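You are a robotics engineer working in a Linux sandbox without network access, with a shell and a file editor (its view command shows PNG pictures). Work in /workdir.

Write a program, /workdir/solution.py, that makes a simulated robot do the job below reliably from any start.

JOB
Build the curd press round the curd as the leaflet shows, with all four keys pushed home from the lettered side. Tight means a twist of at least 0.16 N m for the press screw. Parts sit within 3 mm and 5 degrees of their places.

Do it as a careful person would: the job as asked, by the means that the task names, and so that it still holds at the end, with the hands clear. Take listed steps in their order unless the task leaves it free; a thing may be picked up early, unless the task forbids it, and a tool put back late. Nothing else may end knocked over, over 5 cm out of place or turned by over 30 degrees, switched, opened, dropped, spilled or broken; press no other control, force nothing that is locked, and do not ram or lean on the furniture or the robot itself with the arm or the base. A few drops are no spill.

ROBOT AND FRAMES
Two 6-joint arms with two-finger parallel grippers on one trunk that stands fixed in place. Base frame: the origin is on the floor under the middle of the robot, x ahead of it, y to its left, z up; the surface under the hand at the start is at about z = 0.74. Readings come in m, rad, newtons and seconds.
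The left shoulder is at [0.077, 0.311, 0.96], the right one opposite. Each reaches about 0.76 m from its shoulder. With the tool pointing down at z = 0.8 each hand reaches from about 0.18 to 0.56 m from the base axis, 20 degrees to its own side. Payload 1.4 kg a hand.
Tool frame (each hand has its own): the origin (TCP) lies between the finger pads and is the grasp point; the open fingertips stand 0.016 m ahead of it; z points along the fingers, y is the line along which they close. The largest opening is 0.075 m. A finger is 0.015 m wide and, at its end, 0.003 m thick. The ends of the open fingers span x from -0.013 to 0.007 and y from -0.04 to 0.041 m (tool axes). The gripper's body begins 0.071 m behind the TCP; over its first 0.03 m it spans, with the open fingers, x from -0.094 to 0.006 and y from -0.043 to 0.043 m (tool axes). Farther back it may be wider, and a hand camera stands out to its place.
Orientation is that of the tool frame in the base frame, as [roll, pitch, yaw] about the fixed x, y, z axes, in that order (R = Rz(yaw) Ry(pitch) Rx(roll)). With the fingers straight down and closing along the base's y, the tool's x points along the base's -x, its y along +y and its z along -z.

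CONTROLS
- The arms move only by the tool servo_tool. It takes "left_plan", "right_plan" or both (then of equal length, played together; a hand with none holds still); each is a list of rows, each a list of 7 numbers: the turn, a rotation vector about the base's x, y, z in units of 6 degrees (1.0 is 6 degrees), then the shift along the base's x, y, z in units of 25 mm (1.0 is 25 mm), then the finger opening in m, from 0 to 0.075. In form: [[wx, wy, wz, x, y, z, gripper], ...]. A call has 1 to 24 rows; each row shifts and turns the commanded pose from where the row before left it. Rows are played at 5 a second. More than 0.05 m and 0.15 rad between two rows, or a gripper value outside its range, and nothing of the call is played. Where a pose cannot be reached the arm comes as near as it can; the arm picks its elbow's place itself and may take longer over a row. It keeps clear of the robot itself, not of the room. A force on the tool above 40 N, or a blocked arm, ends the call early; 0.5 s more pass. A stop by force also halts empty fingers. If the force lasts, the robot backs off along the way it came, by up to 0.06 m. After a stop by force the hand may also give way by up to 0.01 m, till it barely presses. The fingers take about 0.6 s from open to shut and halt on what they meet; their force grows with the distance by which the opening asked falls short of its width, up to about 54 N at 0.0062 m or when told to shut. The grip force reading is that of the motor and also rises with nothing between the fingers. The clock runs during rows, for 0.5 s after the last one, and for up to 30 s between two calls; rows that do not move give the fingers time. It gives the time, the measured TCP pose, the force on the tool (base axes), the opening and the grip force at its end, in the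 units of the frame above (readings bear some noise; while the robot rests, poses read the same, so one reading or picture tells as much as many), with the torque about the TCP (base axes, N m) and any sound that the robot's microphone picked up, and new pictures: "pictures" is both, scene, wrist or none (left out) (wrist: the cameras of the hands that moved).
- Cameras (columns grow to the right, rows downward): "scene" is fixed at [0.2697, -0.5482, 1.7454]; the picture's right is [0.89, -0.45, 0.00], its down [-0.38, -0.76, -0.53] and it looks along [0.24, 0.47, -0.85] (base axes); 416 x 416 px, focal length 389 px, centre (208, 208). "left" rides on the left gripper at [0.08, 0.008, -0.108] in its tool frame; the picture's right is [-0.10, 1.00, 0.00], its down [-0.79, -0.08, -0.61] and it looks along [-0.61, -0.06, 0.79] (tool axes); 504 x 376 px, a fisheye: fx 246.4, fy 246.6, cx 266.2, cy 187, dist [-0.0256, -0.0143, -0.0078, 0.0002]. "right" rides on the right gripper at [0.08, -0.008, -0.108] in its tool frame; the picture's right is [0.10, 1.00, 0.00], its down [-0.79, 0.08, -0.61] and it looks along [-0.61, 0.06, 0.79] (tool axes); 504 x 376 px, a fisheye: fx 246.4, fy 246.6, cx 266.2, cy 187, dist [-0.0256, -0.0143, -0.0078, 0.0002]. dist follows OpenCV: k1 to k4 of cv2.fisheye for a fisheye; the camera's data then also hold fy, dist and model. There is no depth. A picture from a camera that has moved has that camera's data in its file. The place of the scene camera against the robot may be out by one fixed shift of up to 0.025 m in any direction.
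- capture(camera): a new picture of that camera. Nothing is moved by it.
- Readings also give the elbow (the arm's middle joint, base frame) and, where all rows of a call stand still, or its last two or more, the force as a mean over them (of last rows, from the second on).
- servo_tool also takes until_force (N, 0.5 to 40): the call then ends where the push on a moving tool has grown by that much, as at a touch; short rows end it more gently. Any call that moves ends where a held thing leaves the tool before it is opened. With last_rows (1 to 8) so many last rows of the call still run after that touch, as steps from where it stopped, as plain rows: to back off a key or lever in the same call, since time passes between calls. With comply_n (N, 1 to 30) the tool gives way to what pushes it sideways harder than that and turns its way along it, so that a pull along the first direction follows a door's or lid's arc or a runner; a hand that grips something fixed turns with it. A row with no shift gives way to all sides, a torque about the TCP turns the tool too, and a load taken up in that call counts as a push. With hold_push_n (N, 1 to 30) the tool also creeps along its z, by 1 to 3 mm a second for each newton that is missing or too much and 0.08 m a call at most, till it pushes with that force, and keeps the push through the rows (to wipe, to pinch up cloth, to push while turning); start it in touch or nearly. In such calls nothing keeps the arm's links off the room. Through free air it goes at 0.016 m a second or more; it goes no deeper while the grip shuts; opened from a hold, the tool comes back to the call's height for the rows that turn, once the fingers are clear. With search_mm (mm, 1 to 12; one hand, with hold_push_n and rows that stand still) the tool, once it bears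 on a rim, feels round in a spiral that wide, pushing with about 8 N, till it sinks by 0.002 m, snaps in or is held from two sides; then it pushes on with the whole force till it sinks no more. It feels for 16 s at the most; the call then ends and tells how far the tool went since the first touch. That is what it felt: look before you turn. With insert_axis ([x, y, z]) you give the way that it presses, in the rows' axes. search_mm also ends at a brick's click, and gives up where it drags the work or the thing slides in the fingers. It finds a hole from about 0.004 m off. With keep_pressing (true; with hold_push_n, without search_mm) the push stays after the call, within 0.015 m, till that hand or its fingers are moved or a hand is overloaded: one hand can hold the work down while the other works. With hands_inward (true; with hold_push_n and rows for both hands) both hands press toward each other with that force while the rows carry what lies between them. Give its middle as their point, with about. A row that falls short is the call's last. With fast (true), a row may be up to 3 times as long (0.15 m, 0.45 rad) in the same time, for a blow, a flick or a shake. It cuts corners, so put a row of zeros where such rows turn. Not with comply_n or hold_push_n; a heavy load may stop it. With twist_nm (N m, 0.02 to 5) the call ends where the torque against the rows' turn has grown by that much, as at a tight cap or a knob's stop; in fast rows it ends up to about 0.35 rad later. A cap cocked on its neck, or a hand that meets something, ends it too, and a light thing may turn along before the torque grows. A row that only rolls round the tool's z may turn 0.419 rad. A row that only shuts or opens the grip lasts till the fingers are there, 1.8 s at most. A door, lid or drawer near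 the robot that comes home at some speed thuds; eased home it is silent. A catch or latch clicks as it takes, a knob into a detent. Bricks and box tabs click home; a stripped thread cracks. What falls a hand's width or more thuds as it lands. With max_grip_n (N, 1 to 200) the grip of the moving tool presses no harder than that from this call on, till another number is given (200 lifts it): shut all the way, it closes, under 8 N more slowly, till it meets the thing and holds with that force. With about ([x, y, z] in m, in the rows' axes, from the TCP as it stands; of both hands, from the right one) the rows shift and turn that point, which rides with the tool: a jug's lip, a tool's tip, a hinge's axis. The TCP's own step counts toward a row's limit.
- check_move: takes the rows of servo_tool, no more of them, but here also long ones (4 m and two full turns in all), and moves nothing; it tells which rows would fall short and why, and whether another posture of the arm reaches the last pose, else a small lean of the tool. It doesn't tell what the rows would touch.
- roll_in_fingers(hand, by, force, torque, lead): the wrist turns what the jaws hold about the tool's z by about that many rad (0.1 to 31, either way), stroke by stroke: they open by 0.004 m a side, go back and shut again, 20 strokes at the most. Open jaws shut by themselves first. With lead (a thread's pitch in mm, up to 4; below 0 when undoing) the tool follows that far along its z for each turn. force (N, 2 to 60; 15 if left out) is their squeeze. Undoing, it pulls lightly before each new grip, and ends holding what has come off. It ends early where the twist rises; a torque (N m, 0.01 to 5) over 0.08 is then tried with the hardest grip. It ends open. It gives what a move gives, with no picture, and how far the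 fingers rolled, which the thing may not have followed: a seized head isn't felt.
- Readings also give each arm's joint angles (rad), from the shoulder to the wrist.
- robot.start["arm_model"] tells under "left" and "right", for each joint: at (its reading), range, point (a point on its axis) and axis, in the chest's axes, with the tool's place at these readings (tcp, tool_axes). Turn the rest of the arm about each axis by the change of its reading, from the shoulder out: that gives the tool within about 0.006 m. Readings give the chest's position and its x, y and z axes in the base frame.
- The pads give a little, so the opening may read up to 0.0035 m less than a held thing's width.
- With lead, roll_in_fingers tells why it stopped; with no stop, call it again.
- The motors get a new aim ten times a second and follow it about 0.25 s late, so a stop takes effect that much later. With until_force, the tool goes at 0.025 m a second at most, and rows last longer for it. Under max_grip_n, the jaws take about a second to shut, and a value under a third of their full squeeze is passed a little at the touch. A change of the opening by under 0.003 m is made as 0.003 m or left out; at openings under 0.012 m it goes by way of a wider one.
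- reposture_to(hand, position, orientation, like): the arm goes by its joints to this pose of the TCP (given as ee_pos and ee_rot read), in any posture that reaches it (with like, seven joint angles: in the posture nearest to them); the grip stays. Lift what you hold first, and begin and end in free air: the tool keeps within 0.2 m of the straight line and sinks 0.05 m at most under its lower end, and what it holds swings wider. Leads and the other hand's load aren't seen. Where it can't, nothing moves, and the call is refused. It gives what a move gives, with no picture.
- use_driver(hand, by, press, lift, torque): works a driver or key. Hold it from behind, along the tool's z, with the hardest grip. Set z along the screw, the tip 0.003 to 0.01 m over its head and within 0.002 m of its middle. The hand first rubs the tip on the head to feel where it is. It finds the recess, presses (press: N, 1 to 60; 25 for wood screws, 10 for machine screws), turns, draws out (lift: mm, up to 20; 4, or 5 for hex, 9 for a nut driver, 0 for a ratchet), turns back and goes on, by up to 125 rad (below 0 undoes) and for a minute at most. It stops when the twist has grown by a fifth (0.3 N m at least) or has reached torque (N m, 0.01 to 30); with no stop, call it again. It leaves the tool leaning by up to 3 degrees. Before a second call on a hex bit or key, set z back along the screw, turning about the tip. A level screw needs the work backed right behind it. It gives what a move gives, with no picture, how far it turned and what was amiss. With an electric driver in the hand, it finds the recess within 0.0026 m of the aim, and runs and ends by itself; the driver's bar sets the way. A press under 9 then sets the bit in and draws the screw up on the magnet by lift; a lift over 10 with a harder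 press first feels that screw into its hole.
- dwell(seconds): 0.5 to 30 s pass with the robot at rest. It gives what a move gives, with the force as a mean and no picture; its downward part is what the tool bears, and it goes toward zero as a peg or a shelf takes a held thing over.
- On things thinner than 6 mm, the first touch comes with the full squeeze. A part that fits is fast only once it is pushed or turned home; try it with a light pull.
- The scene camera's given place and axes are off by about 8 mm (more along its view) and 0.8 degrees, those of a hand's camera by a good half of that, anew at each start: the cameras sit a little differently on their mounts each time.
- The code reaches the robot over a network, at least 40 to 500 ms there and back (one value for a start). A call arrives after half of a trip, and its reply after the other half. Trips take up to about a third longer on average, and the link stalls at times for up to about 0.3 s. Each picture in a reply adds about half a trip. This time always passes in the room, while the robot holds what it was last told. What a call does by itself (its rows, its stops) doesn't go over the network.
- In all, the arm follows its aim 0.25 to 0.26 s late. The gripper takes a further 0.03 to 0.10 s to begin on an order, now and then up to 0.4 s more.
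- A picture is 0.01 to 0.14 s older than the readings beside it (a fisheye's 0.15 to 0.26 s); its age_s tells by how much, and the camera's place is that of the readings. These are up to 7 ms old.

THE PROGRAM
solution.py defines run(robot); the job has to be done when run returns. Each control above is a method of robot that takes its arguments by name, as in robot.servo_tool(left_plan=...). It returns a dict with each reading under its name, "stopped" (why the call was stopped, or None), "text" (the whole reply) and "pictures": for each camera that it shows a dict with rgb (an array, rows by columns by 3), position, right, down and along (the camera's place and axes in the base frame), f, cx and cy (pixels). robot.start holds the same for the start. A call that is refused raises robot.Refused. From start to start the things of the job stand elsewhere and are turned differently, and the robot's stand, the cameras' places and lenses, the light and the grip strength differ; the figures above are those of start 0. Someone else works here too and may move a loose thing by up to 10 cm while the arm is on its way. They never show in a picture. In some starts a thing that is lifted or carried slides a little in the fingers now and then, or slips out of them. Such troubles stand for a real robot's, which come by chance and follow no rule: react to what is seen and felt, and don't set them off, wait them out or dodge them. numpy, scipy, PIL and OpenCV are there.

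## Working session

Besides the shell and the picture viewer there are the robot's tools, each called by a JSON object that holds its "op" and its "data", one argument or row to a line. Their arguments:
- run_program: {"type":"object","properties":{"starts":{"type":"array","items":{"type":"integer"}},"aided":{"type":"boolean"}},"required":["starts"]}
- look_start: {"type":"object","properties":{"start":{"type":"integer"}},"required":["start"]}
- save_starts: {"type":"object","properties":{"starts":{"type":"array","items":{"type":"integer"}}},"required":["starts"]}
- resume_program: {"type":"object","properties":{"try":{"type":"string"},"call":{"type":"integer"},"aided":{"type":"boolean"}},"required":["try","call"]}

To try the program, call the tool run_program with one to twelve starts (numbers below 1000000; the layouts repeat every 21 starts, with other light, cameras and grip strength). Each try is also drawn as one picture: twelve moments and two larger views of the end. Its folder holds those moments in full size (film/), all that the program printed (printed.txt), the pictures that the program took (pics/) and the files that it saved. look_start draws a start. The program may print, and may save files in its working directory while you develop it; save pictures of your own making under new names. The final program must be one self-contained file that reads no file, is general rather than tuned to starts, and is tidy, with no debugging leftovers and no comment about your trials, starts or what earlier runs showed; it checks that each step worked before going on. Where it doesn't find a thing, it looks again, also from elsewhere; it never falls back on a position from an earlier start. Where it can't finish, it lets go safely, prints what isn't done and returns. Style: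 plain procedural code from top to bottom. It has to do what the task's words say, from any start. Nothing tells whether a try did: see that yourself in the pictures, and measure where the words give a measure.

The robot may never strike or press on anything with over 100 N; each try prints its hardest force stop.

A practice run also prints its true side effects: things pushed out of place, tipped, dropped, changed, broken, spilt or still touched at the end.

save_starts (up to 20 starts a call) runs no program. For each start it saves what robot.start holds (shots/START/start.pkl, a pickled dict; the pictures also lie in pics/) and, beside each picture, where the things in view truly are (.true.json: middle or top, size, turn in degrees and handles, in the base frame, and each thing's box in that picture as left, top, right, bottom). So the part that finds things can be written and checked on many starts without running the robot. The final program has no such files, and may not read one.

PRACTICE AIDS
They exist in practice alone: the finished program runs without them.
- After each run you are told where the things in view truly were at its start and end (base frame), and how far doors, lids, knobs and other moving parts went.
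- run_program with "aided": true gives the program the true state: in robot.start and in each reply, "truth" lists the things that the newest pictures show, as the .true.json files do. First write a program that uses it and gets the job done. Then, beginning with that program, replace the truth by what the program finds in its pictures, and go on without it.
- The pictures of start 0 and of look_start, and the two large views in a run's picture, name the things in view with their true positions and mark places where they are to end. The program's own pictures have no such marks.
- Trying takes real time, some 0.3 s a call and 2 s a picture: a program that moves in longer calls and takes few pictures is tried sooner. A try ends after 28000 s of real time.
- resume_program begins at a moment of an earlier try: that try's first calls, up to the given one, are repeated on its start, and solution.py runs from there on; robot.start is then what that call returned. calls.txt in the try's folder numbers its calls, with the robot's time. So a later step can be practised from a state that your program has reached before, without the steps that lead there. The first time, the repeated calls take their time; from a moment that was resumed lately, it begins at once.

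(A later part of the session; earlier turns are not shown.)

```bash
cd /workdir; ls -la src dev; wc -l src/*.py; cat dev/mk.sh dev/cfg.json
```

```text
dev:
total 288
drwxr-xr-x  2 agent agent   4096 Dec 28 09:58 .
drwxr-xr-x 10 agent agent   4096 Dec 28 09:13 ..
-rw-r--r--  1 agent agent 143642 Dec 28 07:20 calib0.pkl
-rw-r--r--  1 agent agent   1539 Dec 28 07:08 calib0.py
-rw-r--r--  1 agent agent   2536 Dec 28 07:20 calib1.py
-rw-r--r--  1 agent agent   2502 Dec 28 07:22 calib2.py
-rw-r--r--  1 agent agent   1947 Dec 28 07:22 calib3.py
-rw-r--r--  1 agent agent   1190 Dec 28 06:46 cam.py
-rw-r--r--  1 agent agent     11 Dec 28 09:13 cfg.json
-rw-r--r--  1 agent agent   1549 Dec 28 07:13 close0.py
-rw-r--r--  1 agent agent   1459 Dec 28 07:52 colours.py
-rw-r--r--  1 agent agent   2070 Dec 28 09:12 det.py
-rw-r--r--  1 agent agent   3919 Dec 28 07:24 exp1.py
-rw-r--r--  1 agent agent   1568 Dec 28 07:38 exp2.py
-rw-r--r--  1 agent agent   2021 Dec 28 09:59 exp3.py
-rw-r--r--  1 agent agent   2860 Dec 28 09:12 fake.py
-rw-r--r--  1 agent agent   2954 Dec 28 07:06 fingers.py
-rw-r--r--  1 agent agent   6967 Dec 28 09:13 hook.py
-rw-r--r--  1 agent agent   2121 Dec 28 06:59 kin.py
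-rw-r--r--  1 agent agent   1576 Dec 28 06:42 lib0.py
-rw-r--r--  1 agent agent   1235 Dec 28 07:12 m_base.py
-rw-r--r--  1 agent agent   3680 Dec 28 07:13 m_parts.py
-rwxr-xr-x  1 agent agent    204 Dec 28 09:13 mk.sh
-rw-r--r--  1 agent agent   6773 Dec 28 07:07 mounts.pkl
-rw-r--r--  1 agent agent    542 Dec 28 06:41 sheet.py
-rw-r--r--  1 agent agent   3804 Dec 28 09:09 study.py
-rw-r--r--  1 agent agent   3818 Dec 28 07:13 t.py
-rw-r--r--  1 agent agent   1751 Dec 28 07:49 truth.py
-rw-r--r--  1 agent agent    196 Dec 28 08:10 x1.py
-rw-r--r--  1 agent agent    283 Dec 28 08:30 x2.py
-rw-r--r--  1 agent agent    715 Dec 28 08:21 x3.py
-rw-r--r--  1 agent agent    842 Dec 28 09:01 x4.py
-rw-r--r--  1 agent agent    384 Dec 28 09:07 x5.py
-rw-r--r--  1 agent agent   1142 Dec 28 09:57 x6.py
-rw-r--r--  1 agent agent    566 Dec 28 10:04 x7.py

src:
total 124
drwxr-xr-x  2 agent agent  4096 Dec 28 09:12 .
drwxr-xr-x 10 agent agent  4096 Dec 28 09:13 ..
-rw-r--r--  1 agent agent  5818 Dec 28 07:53 a_geom.py
-rw-r--r--  1 agent agent  5213 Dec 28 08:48 b_shapes.py
-rw-r--r--  1 agent agent  3909 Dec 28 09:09 c_parts.py
-rw-r--r--  1 agent agent 10629 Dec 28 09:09 d_vision.py
-rw-r--r--  1 agent agent  1361 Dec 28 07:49 e_hand.py
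-rw-r--r--  1 agent agent  9244 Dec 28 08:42 f_state.py
-rw-r--r--  1 agent agent 15189 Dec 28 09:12 g_find.py
-rw-r--r--  1 agent agent  6603 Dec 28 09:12 h_room.py
-rw-r--r--  1 agent agent 11149 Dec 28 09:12 i_grasp.py
-rw-r--r--  1 agent agent  8980 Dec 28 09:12 j_move.py
-rw-r--r--  1 agent agent  9466 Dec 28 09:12 k_skills.py
-rw-r--r--  1 agent agent  6006 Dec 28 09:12 m_job.py
  181 src/a_geom.py
  109 src/b_shapes.py
   64 src/c_parts.py
  212 src/d_vision.py
   25 src/e_hand.py
  212 src/f_state.py
  289 src/g_find.py
  129 src/h_room.py
  202 src/i_grasp.py
  200 src/j_move.py
  205 src/k_skills.py
  118 src/m_job.py
 1946 total
#!/bin/bash
# dev/mk.sh [final]
cd /workdir
if [ "$1" = final ]; then cat src/*.py > solution.py; else cat src/*.py dev/hook.py $1 > solution.py; fi
python3 -m py_compile solution.py && wc -l solution.py
{"last":4}
```

```bash
cd /workdir; cat src/a_geom.py src/b_shapes.py src/c_parts.py
```

```text
"""Builds the curd press of the leaflet round the curd.

Every part is found by fitting its edges in the pictures of the hand cameras. One Kalman filter holds
the poses of the parts and the errors of the arms, so that each part is put in its place relative to
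what it has to fit into. Poses are 4 x 4 matrices, in m and rad.
"""
import itertools
from types import SimpleNamespace

import cv2
import numpy as np
from scipy.optimize import linprog
from scipy.spatial.transform import Rotation

cv2.setNumThreads(1)

MM = 0.001
DEG = np.pi / 180
TABLE = 0.74
TRAY = 0.75
HANDS = ("left", "right")
SIDE = {"left": 1, "right": -1}
BOTH = (-1, 1)
X, Y, Z = np.eye(3)
DOWN = np.diag([-1.0, 1.0, -1.0])

job = SimpleNamespace()


class Trouble(Exception):
    """A step that did not work."""


# ---------------------------------------------------------------- poses (one, or arrays of them)

def round_axis(axis, angle):
    R = np.zeros(np.shape(angle) + (3, 3))
    i, j = (axis + 1) % 3, (axis + 2) % 3
    R[..., axis, axis] = 1
    R[..., i, i] = R[..., j, j] = np.cos(angle)
    R[..., j, i] = np.sin(angle)
    R[..., i, j] = -R[..., j, i]
    return R


def rx(angle):
    return round_axis(0, angle)


def ry(angle):
    return round_axis(1, angle)


def rz(angle):
    return round_axis(2, angle)


def turn(vector):
    return Rotation.from_rotvec(vector).as_matrix()


def turn_of(R):
    return Rotation.from_matrix(R).as_rotvec()


def frame(p=(0, 0, 0), R=np.eye(3)):
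    T = np.zeros(np.broadcast_shapes(np.shape(p)[:-1], np.shape(R)[:-2]) + (4, 4))
    T[..., :3, :3], T[..., :3, 3], T[..., 3, 3] = R, p, 1
    return T


def inv(T):
    R = np.swapaxes(T[..., :3, :3], -1, -2)
    return frame(-(R @ T[..., :3, 3:])[..., 0], R)


def carry(T, points):
    points = np.asarray(points, float)
    return points @ np.swapaxes(T[..., :3, :3], -1, -2) + (T[..., :3, 3] if points.ndim == 1 else T[..., None, :3, 3])


def shifted(T, by):
    return frame(T[..., :3, 3] + by, T[..., :3, :3])


def nudged(T, six):
    """T turned about its own origin by the first three of six and shifted by the rest, in the outer axes."""
    return frame(T[..., :3, 3] + six[..., 3:], turn(six[..., :3]) @ T[..., :3, :3])


def gap(A, B):
    """The nudge that takes A to B."""
    return np.concatenate([turn_of(B[..., :3, :3] @ np.swapaxes(A[..., :3, :3], -1, -2)), B[..., :3, 3] - A[..., :3, 3]], -1)


def between(A, B, count):
    return nudged(A, np.linspace(0, 1, count)[:, None] * gap(A, B))


def pivot(point, vector):
    """The motion that turns by a rotation vector about a point."""
    return frame(point, turn(vector)) @ frame(-np.asarray(point, float))


def yaw_of(T):
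    return np.arctan2(T[1, 0], T[0, 0])


def wrap(angle, period=2 * np.pi):
    return (angle + period / 2) % period - period / 2


def norm(v):
    return np.linalg.norm(v, axis=-1)


def unit(v):
    return v / (norm(v)[..., None] + 1e-12)


def aim(yaw, lean=0.0, roll=0.0):
    """Tool orientation, from degrees: fingers down, leaning by lean toward the direction yaw, then rolled."""
    return rz(yaw * DEG) @ ry(-lean * DEG) @ rz(roll * DEG) @ DOWN


# ---------------------------------------------------------------- the arms' kinematics

JOINT_LOW = np.array([-2.58, -1.53, 0.24, -1.536, 0.035, -2.059])
JOINT_HIGH = np.array([3.01, 2.05, 3.05, 1.536, 3.107, 2.059])
JOINT_STIFFNESS = np.array([80, 80, 80, 10, 10, 10])
JOINT_STICKING = np.array([2, 7, 5, 4, 3, 3.5]) * 1e-3
UPPER_ARM = np.array([0, 0, 0.264])
FOREARM = np.array([0.245, 0, 0.06])
WRIST = 0.074
WRIST_TO_TCP = np.array([0.044, 0, 0.1663])


def chain(side, q):
    """The joints' axes and points on them, and the tool's pose, all from the shoulder."""
    R = rz(-side * q[..., 0])
    p = 0.02 * R[..., 0]
    axes, points = [-side * R[..., 2]], [0 * p]
    for angle, link in ((q[..., 1], UPPER_ARM), (q[..., 2] - np.pi / 2, FOREARM), (q[..., 3] - np.pi / 2, -WRIST * Z)):
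        axes.append(R[..., 1])
        points.append(p)
        R = R @ ry(angle)
        p = p + R @ link
    axes.append(side * R[..., 0])
    R = R @ rx(side * (q[..., 4] - np.pi / 2))
    axes.append(side * R[..., 2])
    R = R @ rz(side * q[..., 5]) @ DOWN
    return np.stack(axes, -2), np.stack(points + [p, p], -2), frame(p + R @ WRIST_TO_TCP, R)


def joints_for(side, T):
    """Joint angles for a tool pose given from the shoulder; NaN where the arm is too short."""
    w = T[..., :3, 3] - T[..., :3, :3] @ WRIST_TO_TCP
    heading = np.arctan2(w[..., 1], w[..., 0])
    M = rz(-heading) @ T[..., :3, :3] @ DOWN
    pitch = np.arctan2(M[..., 0, 2], M[..., 2, 2])
    x, z = np.hypot(w[..., 0], w[..., 1]) - 0.02 + WRIST * np.sin(pitch), w[..., 2] + WRIST * np.cos(pitch)
    a, b = norm(UPPER_ARM), norm(FOREARM)
    cosine = (x * x + z * z - a * a - b * b) / (2 * a * b)
    bend = np.arccos(np.where(np.abs(cosine) < 1, cosine, np.nan))
    lift = np.arctan2(x, z) - np.arctan2(b * np.sin(bend), a + b * cosine)
    elbow = bend + np.arctan2(FOREARM[2], FOREARM[0])
    return np.stack([-side * heading, lift, elbow, pitch - lift - elbow + np.pi,
                     np.pi / 2 - side * np.arcsin(np.clip(M[..., 1, 2], -1, 1)), side * np.arctan2(M[..., 1, 0], M[..., 1, 1])], -1)


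def leeway(q):
    """How far the nearest joint is from its limit, or the arm from being stretched; below 0 out of reach."""
    free = np.minimum(np.minimum(q - JOINT_LOW, JOINT_HIGH - q).min(-1), 0.5 * (q[..., 2] - 0.4))
    return np.nan_to_num(np.minimum(free, 1.25 - np.abs(q[..., 4] - np.pi / 2)), nan=-1.0)


def nominal_mount(side):
    along = unit(np.array([-0.61, -0.061 * side, 0.79]))
    right = np.array([-0.1 * side, 1, 0])
    right = unit(right - along * (right @ along))
    return frame([0.08, 0.008 * side, -0.108], np.column_stack([right, np.cross(along, right), along]))


# ---------------------------------------------------------------- shapes of the parts (sizes in mm)

def block(length, width, bottom, top, x=0.0, y=0.0):
    return np.array([[x - length / 2, y - width / 2, bottom], [x + length / 2, y + width / 2, top]]) * MM


def merged_boxes(full, grid):
    """Few boxes that together cover the filled cells of a grid."""
    left, boxes = full.copy(), []
    while left.any():
        low = np.argwhere(left)[0]
        high = low + 1
        for axis in range(3):
            while high[axis] < full.shape[axis]:
                high[axis] += 1
                if not full[tuple(map(slice, low, high))].all():
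                    high[axis] -= 1
                    break
        left[tuple(map(slice, low, high))] = False
        boxes.append([[grid[a][low[a]] for a in range(3)], [grid[a][high[a]] for a in range(3)]])
    return np.array(boxes)


def shape(blocks, holes=(), rounds=(), lines=(), skip=(), step=2.0):
    """Edge points and solid boxes of a part made of blocks less holes, plus upright cylinders.

    rounds are (x, y, radius, bottom, top); one with bottom == top is only a circle. lines are further
    edges, and no edges are kept inside the blocks of skip.
    """
    points, tangents, weights, boxes = [], [], [], []

    def add_line(a, b, weight):
        n = max(1, round(norm(b - a) / (step * MM)))
        points.extend(a + (b - a) * (np.arange(n)[:, None] + 0.5) / n)
        tangents.extend([(b - a) / n] * n)
        weights.extend([weight] * n)

    if len(blocks):
        grid = [np.unique(np.round([b[:, a] for b in (*blocks, *holes)], 6)) for a in range(3)]
        middles = np.stack(np.meshgrid(*[(g[1:] + g[:-1]) / 2 for g in grid], indexing="ij"), -1)
        full = inside(middles, blocks) & ~inside(middles, holes)
        boxes = list(merged_boxes(full, grid))
        for axis in range(3):
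            order = [axis, (axis + 1) % 3, (axis + 2) % 3]
            cells = np.pad(full.transpose(order), ((0, 0), (1, 1), (1, 1))).astype(int)
            around = cells[:, 1:, 1:] + cells[:, :-1, 1:] + cells[:, 1:, :-1] + cells[:, :-1, :-1]
            for count, weight in ((1, 1.0), (3, 0.3)):
                change = np.diff(np.pad(around == count, ((1, 1), (0, 0), (0, 0))).astype(int), axis=0)
                starts, ends = (np.argwhere(change.transpose(1, 2, 0) == c) for c in (1, -1))
                for (j, k, first), (_, _, last) in zip(starts, ends):
                    a, b = np.zeros((2, 3))
                    a[order] = grid[axis][first], grid[order[1]][j], grid[order[2]][k]
                    b[order] = grid[axis][last], grid[order[1]][j], grid[order[2]][k]
                    add_line(a, b, weight)
    for a, b in lines:
        add_line(np.array(a) * MM, np.array(b) * MM, 1.0)
    tubes = []
    for x, y, radius, bottom, top in rounds:
        n = max(16, round(2 * np.pi * radius / step))
        ring = np.column_stack([np.cos(np.arange(n) * 2 * np.pi / n), np.sin(np.arange(n) * 2 * np.pi / n), np.zeros(n)])
        for z, weight in {bottom: 0.5, top: 1.0}.items():
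            points.extend((ring * radius + [x, y, z]) * MM)
            tangents.extend(np.cross(Z, ring) * radius * MM * 2 * np.pi / n)
            weights.extend([weight] * n)
        if top > bottom:
            tubes.append(np.array([x, y, radius, bottom, top]) * MM)
            boxes += [block(2 * radius * np.cos(a), 2 * radius * np.sin(a), bottom, top, x, y) for a in np.array([15, 45, 75]) * DEG]
    points, boxes = np.array(points), np.array(boxes)
    keep = ~inside(points, skip)
    return SimpleNamespace(points=points[keep], tangents=np.array(tangents)[keep], weights=np.array(weights)[keep],
                           boxes=boxes, tubes=tubes, low=boxes[:, 0].min(0), high=boxes[:, 1].max(0),
                           skin=skin_of(boxes, 2.5 * step * MM))


def corners_of(boxes):
    return np.array([list(itertools.product(*box.T)) for box in boxes])


def middle_of(form):
    return (form.low + form.high) / 2


def laden(form, loads):
    """A shape together with others that stand square on it."""
    parts = [(form, np.eye(4))] + loads
    return SimpleNamespace(**{
        **vars(form), "points": np.vstack([carry(T, part.points) for part, T in parts]),
        "tangents": np.vstack([part.tangents @ T[:3, :3].T for part, T in parts]), "weights": np.concatenate([part.weights for part, _ in parts]),
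        "boxes": np.sort(np.concatenate([carry(T, part.boxes) for part, T in parts]), 1)})


def skin_of(boxes, step):
    """Points spread over the outer faces of boxes."""
    points = []
    for (low, high), axis, end in itertools.product(boxes, range(3), range(2)):
        ticks = [a + (b - a) * (np.arange(n) + 0.5) / n for a, b, n in zip(low, high, np.ceil((high - low) / step).astype(int))]
        ticks[axis] = [high[axis] + 0.05 * MM if end else low[axis] - 0.05 * MM]
        points.extend(itertools.product(*ticks))
    points = np.array(points)
    return points[~inside(points, boxes)]


def inside(points, boxes):
    result = np.zeros(points.shape[:-1], bool)
    for low, high in boxes:
        result |= ((points >= low - 1e-7) & (points <= high + 1e-7)).all(-1)
    return result
def key_shape(shank):
    """A key along y, from the shoulder of its head; the tip is tapered."""
    taper = [((4 * a, shank - 5, 4 * b), (2.2 * a, shank, 2.2 * b)) for a in BOTH for b in BOTH]
    return shape([block(16, 22, -8, 8, y=-11), block(8, shank - 5, -4, 4, y=(shank - 5) / 2), block(4.4, 5, -2.2, 2.2, y=shank - 2.5)],
                 lines=taper, skip=[block(9, 4.9, -5, 5, y=shank - 5 + 2.45)])


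def square(size, z):
    return [((a * size / 2, b * size / 2, z), (-b * size / 2, a * size / 2, z)) for a in BOTH for b in BOTH]


BASE = shape([block(270, 130, -40, 0)],
             [block(26.6, 26.6, -32, 1, x=100 * s) for s in BOTH] + [block(140.6, 14.4, -12, 1, y=37.4 * s) for s in BOTH]
             + [block(89, 62, -3, 1)] + [block(9, 110, -23.2, -14.2, x=100 * s, y=-20) for s in BOTH], step=4)
PLATE = shape([block(88, 57, 0, 11)], [block(3, 70, 8, 12, x=12.1 * (i - 2.5)) for i in range(6)])
PLATE.weights[(np.abs(PLATE.points[:, :2]) < np.array([43, 28]) * MM).all(1)] *= 0.3
CURD = shape([block(84, 54, 0, 40)])
SIDE_BOARD = shape([block(140, 14, 0, 74)], [block(10.8, 10, -1, 75, x=50 * s, y=7) for s in BOTH])
END_BOARD = shape([block(10, 70, 0, 62)])
FOLLOWER = shape([block(88, 59, 0, 10)], rounds=[(0, 0, 16, 10, 31), (0, 0, 9.3, 31, 31)])
PAD = shape([], rounds=[(0, 0, 9, 0, 19)])
UPRIGHT = shape([block(26, 26, 0, 132.5), block(18, 18, 132.5, 174), block(12, 12, 174, 178)],
                [block(9, 40, z - 4.5, z + 4.5) for z in (13, 159.5)], skip=[block(20, 20, 173.9, 177.9)])
LONG_KEY = key_shape(88)
SHORT_KEY = key_shape(42)
BEAM = shape([block(250, 40, 0, 22)], [block(19, 19, -1, 23, x=100 * s) for s in BOTH], [(0, 0, 7.9, 22, 22)], square(22, 22), step=3)
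SCREW = shape([block(55.5, 13, 46, 64)], rounds=[(0, 0, 7, 0, 38), (0, 0, 11.5, 38, 46)])
HOLDER = shape([], rounds=[(0, 0, 14, 0, 20), (0, 0, 7.8, 20, 20)])
TRAYS = {"left": shape([block(276.6, 291.3, -10, 0)], step=5), "right": shape([block(283, 288.6, -10, 0)], step=5)}
CLEATS = {"left": [block(26, 32, 0, 12, x, y) for x in (56.3, 111.3) for y in (65, -90.5)],
          "right": [block(6, 22, 0, 4, x, y) for x, y in ((-32, 114.6), (-32, 64.6), (-76, 14.6), (-76, -35.4))]}

FLAT = np.eye(3)
ON_SIDE = rx(90 * DEG)
ALONG_X = rz(-90 * DEG)


def kind(form, colour, *rests):
    """rests: the ways a part may lie, each as its orientation, the heights of its outlines in mm and its period in degrees."""
    return SimpleNamespace(form=form, colour=colour, rests=rests)


KINDS = {
    "left tray": kind(TRAYS["left"], "pale", (rz(-30 * DEG), [5], 60)),
    "right tray": kind(TRAYS["right"], "pale", (rz(-30 * DEG), [5], 60)),
    "base": kind(BASE, "oak", (FLAT, [40], 180)),
    "beam": kind(BEAM, "walnut", (FLAT, [21], 180)),
    "long key": kind(LONG_KEY, "red", (FLAT, [11], 360)),
    "short key": kind(SHORT_KEY, "blue", (FLAT, [11], 360)),
    "curd": kind(CURD, "white", (FLAT, [39], 180)),
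    "plate": kind(PLATE, "walnut", (FLAT, [7.9], 180)),
    "side board": kind(SIDE_BOARD, "oak", (FLAT, [73], 360)),
    "end board": kind(END_BOARD, "walnut", (FLAT, [61], 180)),
    "upright": kind(UPRIGHT, "oak", (ON_SIDE @ rz(90 * DEG), [21], 360)),
    "follower": kind(FOLLOWER, "oak", (FLAT, [9, 30], 180)),
    "holder": kind(HOLDER, "oak", (FLAT, [19], 1)),
    "screw": kind(SCREW, "black", (ON_SIDE, [11], 360), (FLAT, [62], 180)),
    "pad": kind(PAD, "brass", (FLAT, [18], 1), (ON_SIDE, [9], 180))}

# The racks and rests of the trays: what each is made for, where (mm) and how turned.
RACKS = {
    "left": [(name, (x, y, 0), R) for name, y, R in (("side board", 65, ALONG_X), ("end board", -90.5, FLAT)) for x in (56.3, 111.3)],
    "right": [("long key", (-108, y, 8), ALONG_X) for y in (114.6, 64.6)] + [("short key", (-108, y, 8), ALONG_X) for y in (14.6, -35.4)]
    + [("upright", (x, 124.4, 13), ON_SIDE @ rz(90 * DEG)) for x in (0, 52)] + [("holder", (-87.4, -98.8, 0), FLAT)]}
```

```bash
cd /workdir; cat src/d_vision.py src/e_hand.py src/f_state.py
```

```text
# ---------------------------------------------------------------- pictures

MIX = np.array([[0.35, 0.45, 0.2], [0.9, -0.9, 0], [0.3, 0.3, -0.6]], np.float32)


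def bulge(view, angle):
    k, square = view.dist, np.minimum(angle, 1.3) ** 2
    return 1 + square * (k[0] + square * (k[1] + square * (k[2] + square * k[3])))


def pixels(view, points):
    """Where points, given in the camera's frame, lie in the picture."""
    x, y, z = points[..., 0], points[..., 1], points[..., 2]
    r = np.hypot(x, y) + 1e-12
    angle = np.arctan2(r, z)
    scale = angle * bulge(view, angle) / r
    return np.stack([x * scale, y * scale], -1) * view.focal + view.centre


def rays(view, uv):
    """Unit directions, in the camera's frame, of places in the picture."""
    xy = (np.asarray(uv, float) - view.centre) / view.focal
    r = np.hypot(xy[..., 0], xy[..., 1]) + 1e-12
    angle = r
    for _ in range(6):
        angle = r / bulge(view, angle)
    return np.concatenate([xy * (np.sin(angle) / r)[..., None], np.cos(angle)[..., None]], -1)


def sample(image, uv):
    uv = np.asarray(uv, np.float32)
    flat = uv.reshape(-1, 2)
    padded = np.zeros((len(flat) // 256 + 1, 256, 2), np.float32)
    padded.reshape(-1, 2)[:len(flat)] = flat
    values = cv2.remap(image, padded, None, cv2.INTER_LINEAR)
    return values.reshape(-1, *image.shape[2:])[:len(flat)].reshape(*uv.shape[:-1], *image.shape[2:])


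def make_view(picture):
    """A picture with its camera's data and its gradients of brightness and colour."""
    rgb = np.asarray(picture["rgb"], np.float32)
    axes = np.column_stack([picture["right"], picture["down"], picture["along"]])
    view = SimpleNamespace(
        rgb=np.asarray(picture["rgb"], np.uint8), dist=picture.get("dist"),
        focal=np.array([picture["f"], picture.get("fy", picture["f"])]), centre=np.array([picture["cx"], picture["cy"]]) - 0.5,
        pose=frame(picture["position"], Rotation.from_matrix(axes).as_matrix()))
    soft = cv2.GaussianBlur(rgb, (0, 0), 0.7)
    channels = cv2.transform(soft, MIX)
    level = cv2.GaussianBlur(channels[..., 0], (0, 0), 2.0)[..., None] + 40
    du, dv = (cv2.resize(cv2.Scharr(channels, -1, *order, scale=1 / 32) / level, None, fx=2, fy=2, interpolation=cv2.INTER_CUBIC)
              for order in ((1, 0), (0, 1)))
    view.slopes = cv2.merge([cv2.transform(product, np.ones((1, 3))) for product in (du * du, du * dv, dv * dv)])
    view.clear = np.zeros(rgb.shape[:2], np.uint8)
    view.clear[3:-3, 3:-3] = 1
    v, u = np.indices(rgb.shape[:2])
    view.clear[np.hypot(u - view.centre[0], v - view.centre[1]) > 250] = 0
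    return view


def is_clear(view, uv):
    return sample(view.clear, uv) > 0


def edge_strength(view, uv, normals):
    """How sharply the picture changes across the normals at uv, less its change along the edge."""
    uu, mixed, vv = np.moveaxis(sample(view.slopes, 2 * uv + 0.5), -1, 0)
    nu, nv = normals[..., 0].astype(np.float32), normals[..., 1].astype(np.float32)
    across = uu * nu ** 2 + mixed * (2 * nu * nv) + vv * nv ** 2
    return np.sqrt(np.maximum(3 * across - 2 * (uu + vv), 0))


# ---------------------------------------------------------------- fitting a shape to a picture

EDGE_FLOOR = 0.025


def hidden_by(boxes, eye, points, margin):
    """Which points the boxes, grown by margin, hide from the eye (or each from its own eye); all in one frame."""
    steps = (1 / (points - eye + 1e-12)).astype(np.float32).T
    low, high = ((side[..., None] - np.atleast_2d(eye).T).astype(np.float32) for side in (boxes[:, 0] - margin, boxes[:, 1] + margin))
    enter, leave = 0.0, 1.0
    for axis in range(3):
        a, b = low[:, axis] * steps[axis], high[:, axis] * steps[axis]
        enter, leave = np.maximum(enter, np.minimum(a, b)), np.minimum(leave, np.maximum(a, b))
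    return (enter < leave).any(0)


def outline(view, form, T, others=(), margin=1.0 * MM):
    """The edge points of form at T that view can see: points and tangents in form's frame, and weights."""
    eye = carry(inv(T), view.pose[:3, 3])
    points, tangents, weights = [form.points], [form.tangents], [form.weights]
    for x, y, radius, bottom, top in form.tubes:
        bearing = np.arctan2(eye[1] - y, eye[0] - x)
        spread = np.arccos(min(1.0, radius / np.hypot(eye[0] - x, eye[1] - y)))
        n = max(2, round((top - bottom) / (2 * MM)))
        for a in (bearing - spread, bearing + spread):
            points.append([[x + radius * np.cos(a), y + radius * np.sin(a), bottom + (top - bottom) * (i + 0.5) / n] for i in range(n)])
            tangents.append([Z * (top - bottom) / n] * n)
            weights.append(np.ones(n))
    points, tangents, weights = (np.concatenate(a) for a in (points, tangents, weights))
    seen = np.flatnonzero(is_clear(view, pixels(view, carry(inv(view.pose) @ T, points))))
    seen = seen[~hidden_by(form.boxes, eye, points[seen], -0.1 * MM)]
    for other, place in others:
        into = inv(place) @ T
        bounds = np.array([[other.low, other.high]])
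        near = seen[hidden_by(bounds, carry(into, eye), carry(into, points[seen]), margin)]
        if len(near):
            seen = np.setdiff1d(seen, near[hidden_by(other.boxes, carry(into, eye), carry(into, points[near]), margin)])
    return points[seen], tangents[seen], weights[seen]


def drawn(view, T, points, tangents):
    """Pixels, unit normals and lengths in pixels of edge pieces."""
    into = inv(view.pose) @ T
    uv = pixels(view, carry(into, points))
    along = pixels(view, carry(into, points + tangents * 0.1)) - uv
    length = np.hypot(along[:, 0], along[:, 1]) + 1e-9
    return uv, np.column_stack([-along[:, 1], along[:, 0]]) / length[:, None], length * 10


def edge_peaks(view, uv, normals, reach):
    """Offsets and merits of the picture's edges along each normal, within reach pixels."""
    step = 0.5 if reach < 5 else 1.0
    offsets = np.arange(-reach - step, reach + 1.5 * step, step)
    offsets = offsets.astype(np.float32)
    places = np.stack([uv[:, a, None].astype(np.float32) + offsets * normals[:, a, None].astype(np.float32) for a in (0, 1)], -1)
    s = edge_strength(view, places, normals[:, None])
    before, middle, after = s[:, :-2], s[:, 1:-1], s[:, 2:]
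    peak = (middle > before) & (middle >= after) & is_clear(view, places[:, 1:-1])
    fine = np.clip((before - after) / np.minimum(2 * (before - 2 * middle + after), -1e-9), -0.5, 0.5)
    return offsets[1:-1] + fine * step, peak * middle ** 2 / (middle ** 2 + EDGE_FLOOR ** 2) * np.sqrt(0.3 + np.minimum(middle / 0.15, 0.7))


def jacobian(view, T, points, normals):
    """How far each edge point moves along its normal for a nudge of T."""
    arms = points @ T[:3, :3].T
    seen = carry(inv(view.pose), arms + T[:3, 3])
    uv = pixels(view, seen)
    pull = np.column_stack([((pixels(view, seen + 1e-5 * axis) - uv) * normals).sum(1) for axis in view.pose[:3, :3]]) / 1e-5
    return np.column_stack([np.cross(arms, pull), pull])


def firmness(turns, shifts, axes=None):
    """The information matrix of a pose known within turns (degrees) and shifts (mm) along the axes."""
    R = np.kron(np.eye(2), np.eye(3) if axes is None else axes[:3, :3])
    return R @ np.diag(np.r_[np.ones(3) * turns * DEG, np.ones(3) * shifts * MM] ** -2) @ R.T


def match(view, form, T, others=()):
    """The share of the visible outline that lies on edges of the picture, and its length in pixels."""
    points, tangents, weights = outline(view, form, T, others)
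    if len(points) < 4:
        return 0.0, 0.0
    uv, normals, length = drawn(view, T, points, tangents)
    offsets, merit = edge_peaks(view, uv, normals, 2)
    weights = weights * length
    return float((merit * np.exp(-offsets ** 2 / 2)).max(1) @ weights / weights.sum()), float(weights.sum())


def fit(view, form, T, known, others=(), blurs=(4, 2.5, 1.5, 1.0, 0.7), prior=None):
    """Move form from T till its outline lies on the picture's edges; known tells how firm the prior pose is."""
    prior = T if prior is None else prior
    info = known
    for blur in blurs:
        points, tangents, weights = outline(view, form, T, others)
        if len(points) < 6:
            break
        uv, normals, length = drawn(view, T, points, tangents)
        offsets, merit = edge_peaks(view, uv, normals, int(np.ceil(2.5 * blur)))
        J = jacobian(view, T, points, normals)
        weights = weights * np.minimum(length, 4) / 8
        off, move = gap(prior, T), np.zeros(6)
        for _ in range(5):
            rest = offsets - (J @ move).astype(np.float32)[:, None]
            share = merit * np.exp(-np.minimum(rest ** 2 / (2 * blur ** 2), 30))
            share /= share.sum(1, keepdims=True) + 0.15
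            w = weights / max(0.4, 0.5 * blur) ** 2
            info = known + J.T @ (J * (w * share.sum(1))[:, None])
            move = np.linalg.solve(info, J.T @ (w * (share * offsets).sum(1)) - known @ off)
        T = nudged(T, move)
    score, length = match(view, form, T, others)
    off = gap(prior, T)
    return SimpleNamespace(pose=T, score=score, length=length, info=info, strain=float(off @ known @ off))


def slides(view, form, T, reach, others=(), count=3):
    """The few shifts of form across the line of sight, within reach pixels, that best match the picture."""
    points, tangents, weights = outline(view, form, T, others)
    if len(points) < 6:
        return [T]
    some = slice(None, None, max(1, len(points) // 150))
    uv, normals, length = drawn(view, T, points[some], tangents[some])
    steps = np.arange(-reach, reach + 1, 1.5)
    grid = np.stack(np.meshgrid(steps, steps), -1)
    places = uv.astype(np.float32) + grid[:, :, None].astype(np.float32)
    s = edge_strength(view, places, normals)
    merit = np.where(is_clear(view, places), s / (s + 2 * EDGE_FLOOR), 0.2) @ (weights[some] * length)
    merit = merit.astype(np.float32)
    peaks = np.argwhere(merit >= cv2.dilate(merit, np.ones((3, 3))))
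    peaks = sorted(peaks, key=lambda p: -merit[tuple(p)])[:count]
    middle = carry(inv(view.pose) @ T, points.mean(0))
    at = pixels(view, middle)
    return [shifted(T, view.pose[:3, :3] @ (rays(view, at + grid[tuple(p)]) * norm(middle) - middle)) for p in peaks]


def locate(view, form, T, known, others=(), reach=12):
    """fit, begun at several places round T; the best of them."""
    blurs = (3, 2, 1.5) if reach < 20 else (6, 4.5, 3, 2, 1.5)
    fits = [fit(view, form, start, known, others, blurs, T) for start in slides(view, form, T, reach, others)]
    return fit(view, form, max(fits, key=lambda f: f.score - 0.004 * f.strain).pose, known, others, (1.0, 0.7), T)


# ---------------------------------------------------------------- the gripper in its own camera

FINGER_OUTLINES = np.array([
    [[-48, 1.0, -41], [-40.9, 1.7, -26.2], [-6.3, 0.1, 14.2], [7.5, 0.2, 16.3], [7.8, 2.0, 15.5], [8.0, 6.3, -12.7], [8.7, 23.2, -54.2], [8.3, 23.7, -62]],
    [[-46.7, 1.9, -32.4], [-28, 1.0, -10.3], [-9.7, 0.0, 11.8], [7.5, 0.2, 16.3], [7.8, 2.0, 15.5], [8.1, 6.7, -12.9], [8.1, 22.3, -50.1], [5.1, 24.4, -64.8]]])


def finger_outlines(arm):
    """The two fingers' outlines, as their camera sees them, in mm in the tool's frame."""
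    return [(line + [0, arm.width / MM / 2, 0]) * [1, s * arm.side, 1] for line, s in zip(FINGER_OUTLINES, BOTH)]


def mask_gripper(view, arm):
    def trace(line):
        points = np.concatenate([np.linspace(a, b, 5) for a, b in zip(line, line[1:])])
        return np.round(pixels(view, carry(inv(arm.camera.local), points * MM))).astype(np.int32)

    covered = np.zeros_like(view.clear)
    for line in finger_outlines(arm):
        cv2.fillPoly(covered, [trace(np.vstack([line, line[-1] - 15 * Z, line[0] - 15 * Z]))], 1)
    rail = trace(np.array([[6, y, -62] for y in (-200, -50, 0, 50, 200)]))
    cv2.fillPoly(covered, [np.vstack([rail, [[600, 500], [-100, 500]]]).astype(np.int32)], 1)
    view.clear[cv2.dilate(covered, cv2.getStructuringElement(cv2.MORPH_ELLIPSE, (7, 7))) > 0] = 0


# ---------------------------------------------------------------- what is known: a tree of poses and their joint covariance

SKEW = 1.5 * DEG
WOBBLE = 0.35 * DEG


class Node(SimpleNamespace):
    """A pose in the tree; it equals only itself."""
    __eq__, __hash__ = object.__eq__, object.__hash__


def spread(turns, shifts, axes=np.eye(3)):
    """The covariance of a pose known within turns (degrees) and shifts (mm) along the axes."""
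    R = np.kron(np.eye(2), axes[:3, :3])
    return R @ np.diag(np.r_[np.ones(3) * turns * DEG, np.ones(3) * shifts * MM] ** 2) @ R.T


def add_node(parent, local, covariance, **more):
    first = len(job.covariance)
    job.covariance = np.pad(job.covariance, (0, len(covariance)))
    job.covariance[first:, first:] = covariance
    job.nodes.append(Node(parent=parent, local=local, slot=slice(first, len(job.covariance)), errors=None, **more))
    return job.nodes[-1]


def add_arm(name):
    """An arm hangs on a shoulder and carries a camera; each of its joints reads off by a fixed and a changing angle."""
    side = SIDE[name]
    shoulder = add_node(None, frame([0.06, 0.3 * side, 0.96], rx(0.3 * DEG * side) @ ry(-0.7 * DEG)), spread(0.5, 3))
    arm = add_node(shoulder, None, np.diag(np.repeat([SKEW, WOBBLE], 6) ** 2), name=name, side=side, held=None, view=None)
    arm.errors = np.zeros(12)
    arm.camera = add_node(arm, nominal_mount(side), spread(0.5, 4.5))
    return arm


def attach(thing, parent, local, covariance):
    """Forget all that was known of where a thing is, and put it anew on a parent (None: the room)."""
    job.covariance[thing.slot] = job.covariance[:, thing.slot] = 0
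    job.covariance[thing.slot, thing.slot] = covariance
    thing.parent, thing.local = parent, local


def loosen(thing, covariance):
    job.covariance[thing.slot, thing.slot] += covariance


def true_joints(arm, q):
    return q + arm.errors[:6] + arm.errors[6:]


def pose_of(node):
    if node is None:
        return np.eye(4)
    return pose_of(node.parent) @ (node.local if node.errors is None else chain(node.side, true_joints(node, node.q))[2])


def lever(offset):
    """What a nudge of a rigid body amounts to at a point that lies off its origin."""
    M = np.eye(6)
    M[3:, :3] = np.cross(np.eye(3), offset).T
    return M


def joint_jacobian(side, q):
    axes, points, T = chain(side, q)
    return np.swapaxes(np.concatenate([axes, np.cross(axes, T[..., None, :3, 3] - points)], -1), -1, -2)


def sensitivity(node, point):
    """How each unknown nudges a node, taken at a point that rides with it."""
    J = np.zeros((6, len(job.covariance)))
    while node is not None:
        own = lever(point - pose_of(node)[:3, 3]) @ np.kron(np.eye(2), pose_of(node.parent)[:3, :3])
        J[:, node.slot] = own if node.errors is None else np.tile(own @ joint_jacobian(node.side, true_joints(node, node.q)), 2)
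        node = node.parent
    return J


def relation(node, other, point=None):
    """The sensitivity and the covariance of a node's pose relative to another."""
    point = pose_of(node)[:3, 3] if point is None else point
    H = sensitivity(node, point) - sensitivity(other, point)
    return H, H @ job.covariance @ H.T


def learn(H, before, off, after):
    """Take in that a relation, known within before, has turned out to be off by off, within after."""
    gain = job.covariance @ H.T @ np.linalg.inv(before)
    job.covariance -= gain @ (before - after) @ gain.T
    job.covariance = (job.covariance + job.covariance.T) / 2
    change = gain @ off
    for node in job.nodes:
        if node.errors is not None:
            node.errors = node.errors + change[node.slot]
        elif node.local is not None:
            node.local = nudged(node.local, change[node.slot])


def age_wobble(arm):
    """What was learnt of the changing part of an arm's errors fades as its posture changes."""
    keep = np.exp(-0.5 * (norm(arm.q - arm.q_seen) / 0.8) ** 2 - 0.003 * (norm(arm.q - arm.q_seen) > 0.002))
    rows = np.arange(arm.slot.start + 6, arm.slot.stop)
    arm.errors[6:] *= keep
    job.covariance[rows] *= keep
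    job.covariance[:, rows] *= keep
    job.covariance[rows, rows] += (1 - keep ** 2) * WOBBLE ** 2
    arm.q_seen = arm.q


def take_readings(reply):
    for arm in job.arms:
        read = frame(reply[arm.name + "_ee_pos"], Rotation.from_euler("xyz", reply[arm.name + "_ee_rot"]).as_matrix())
        arm.q = joints_for(arm.side, shifted(read, -np.array([0.06, 0.3 * arm.side, 0.96])))
        if np.isnan(arm.q).any():
            arm.q = np.delete(reply[arm.name + "_joint angles"], 2)
        arm.width = reply[arm.name + "_gripper_width"]
        arm.force = np.array(reply[arm.name + "_contact_force"])
        arm.torque = np.array(reply[arm.name + "_ft_torque"])


# ---------------------------------------------------------------- seeing things

def take_view(arm, picture):
    age_wobble(arm)
    arm.view = make_view(picture)
    other = other_arm(arm)
    arm.view.camera, arm.view.screens = arm.camera, arm_solids(other, other.q, other.width)
    mask_gripper(arm.view, arm)


def edges_only(points, tangents, weights):
    return SimpleNamespace(points=points, tangents=tangents, weights=weights, boxes=np.zeros((0, 2, 3)), tubes=[])


def find_camera(arm, picture):
    """Learn how the camera sits on the gripper from the outline of the fingers."""
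    fingers = shape([block(1, 1, -200, -199)], lines=[pair for line in finger_outlines(arm) for pair in zip(line, line[1:])])
    view, tool = make_view(picture), pose_of(arm)
    view.pose = pose_of(arm.camera)
    H, before = relation(arm, arm.camera)
    before += spread(0.4, [0.3, 0.3, 0.6], tool)
    found = locate(view, fingers, tool, np.linalg.inv(before), reach=24)
    learn(H, before, gap(tool, found.pose), np.linalg.inv(found.info))


def known_things():
    return [thing for thing in job.things if thing.local is not None]


def in_the_way(thing, view):
    """The other things, with their poses, that may hide a part of this one."""
    points = carry(pose_of(thing), thing.form.points[::max(1, len(thing.form.points) // 80)])
    others = [(other.form, pose_of(other)) for other in known_things() if other is not thing] + view.screens
    return [(form, T) for form, T in others
            if hidden_by(np.array([[form.low, form.high]]), carry(inv(T), view.pose[:3, 3]), carry(inv(T), points), 8 * MM).any()]


def expectation(view, thing, point):
    """The relation of a thing to a camera, with what no picture can tell added to its covariance."""
    H, covariance = relation(thing, view.camera, point)
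    sight = point - view.pose[:3, 3]
    covariance += spread(0.15, 0.1 + 0.7 * norm(sight))
    covariance[3:, 3:] += np.outer(sight, sight) * 0.003 ** 2
    return H, covariance


def doubt_in_pixels(view, covariance, T, point):
    """How far a point that rides with a pose may be from where it is expected in a picture."""
    sight = point - view.pose[:3, 3]
    across = (np.eye(3) - np.outer(unit(sight), unit(sight))) @ lever(point - T[:3, 3])[3:]
    return np.sqrt(np.linalg.eigvalsh(across @ covariance @ across.T)[-1]) / norm(sight) * view.focal[0]


def get_bearings(view):
    """Learn roughly where a camera is from all the things at rest that it sees, taken as one."""
    view.pose = pose_of(view.camera)
    seen = []
    for thing in known_things():
        T = pose_of(thing)
        if thing.parent not in job.arms and is_clear(view, pixels(view, carry(inv(view.pose) @ T, thing.form.points[::5]))).any():
            points, tangents, weights = outline(view, thing.form, T, in_the_way(thing, view))
            seen.append((weights @ drawn(view, T, points, tangents)[2], thing, carry(T, points), tangents @ T[:3, :3].T, weights))
    if sum(item[0] for item in seen) < 150:
        return
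    anchor = max(seen, key=lambda item: item[0])[1]
    points, tangents, weights = (np.concatenate([item[i] for item in seen]) for i in (2, 3, 4))
    T, thin = frame(points.mean(0)), len(points) // 700 + 1
    H, before = expectation(view, anchor, T[:3, 3])
    doubt = doubt_in_pixels(view, before, T, T[:3, 3])
    if doubt > 1.5:
        scene = edges_only(points[::thin] - T[:3, 3], tangents[::thin] * thin, weights[::thin])
        found = locate(view, scene, T, np.linalg.inv(before), reach=min(30, 6 + 3 * doubt))
        if found.score > 0.3:
            seen_to = np.linalg.inv(np.linalg.inv(found.info - np.linalg.inv(before) + firmness(30, 300)) + spread(0.3, 0.8))
            after = np.linalg.inv(np.linalg.inv(before) + seen_to)
            learn(H, before, gap(T, found.pose), after)


def sighting(view, thing):
    """Fit a thing in a picture, near where it is believed to be."""
    view.pose, T = pose_of(view.camera), pose_of(thing)
    H, before = expectation(view, thing, T[:3, 3])
    doubt = doubt_in_pixels(view, before, T, carry(T, middle_of(thing.form)))
    others = in_the_way(thing, view)
    if doubt > 2:
        found = locate(view, thing.form, T, np.linalg.inv(before), others, min(30, 3 + 2 * doubt))
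    else:
        found = fit(view, thing.form, T, np.linalg.inv(before), others, (3, 2, 1.5, 1.0, 0.7))
    found.lesson = H, before, gap(T, found.pose), np.linalg.inv(found.info)
    return found
```

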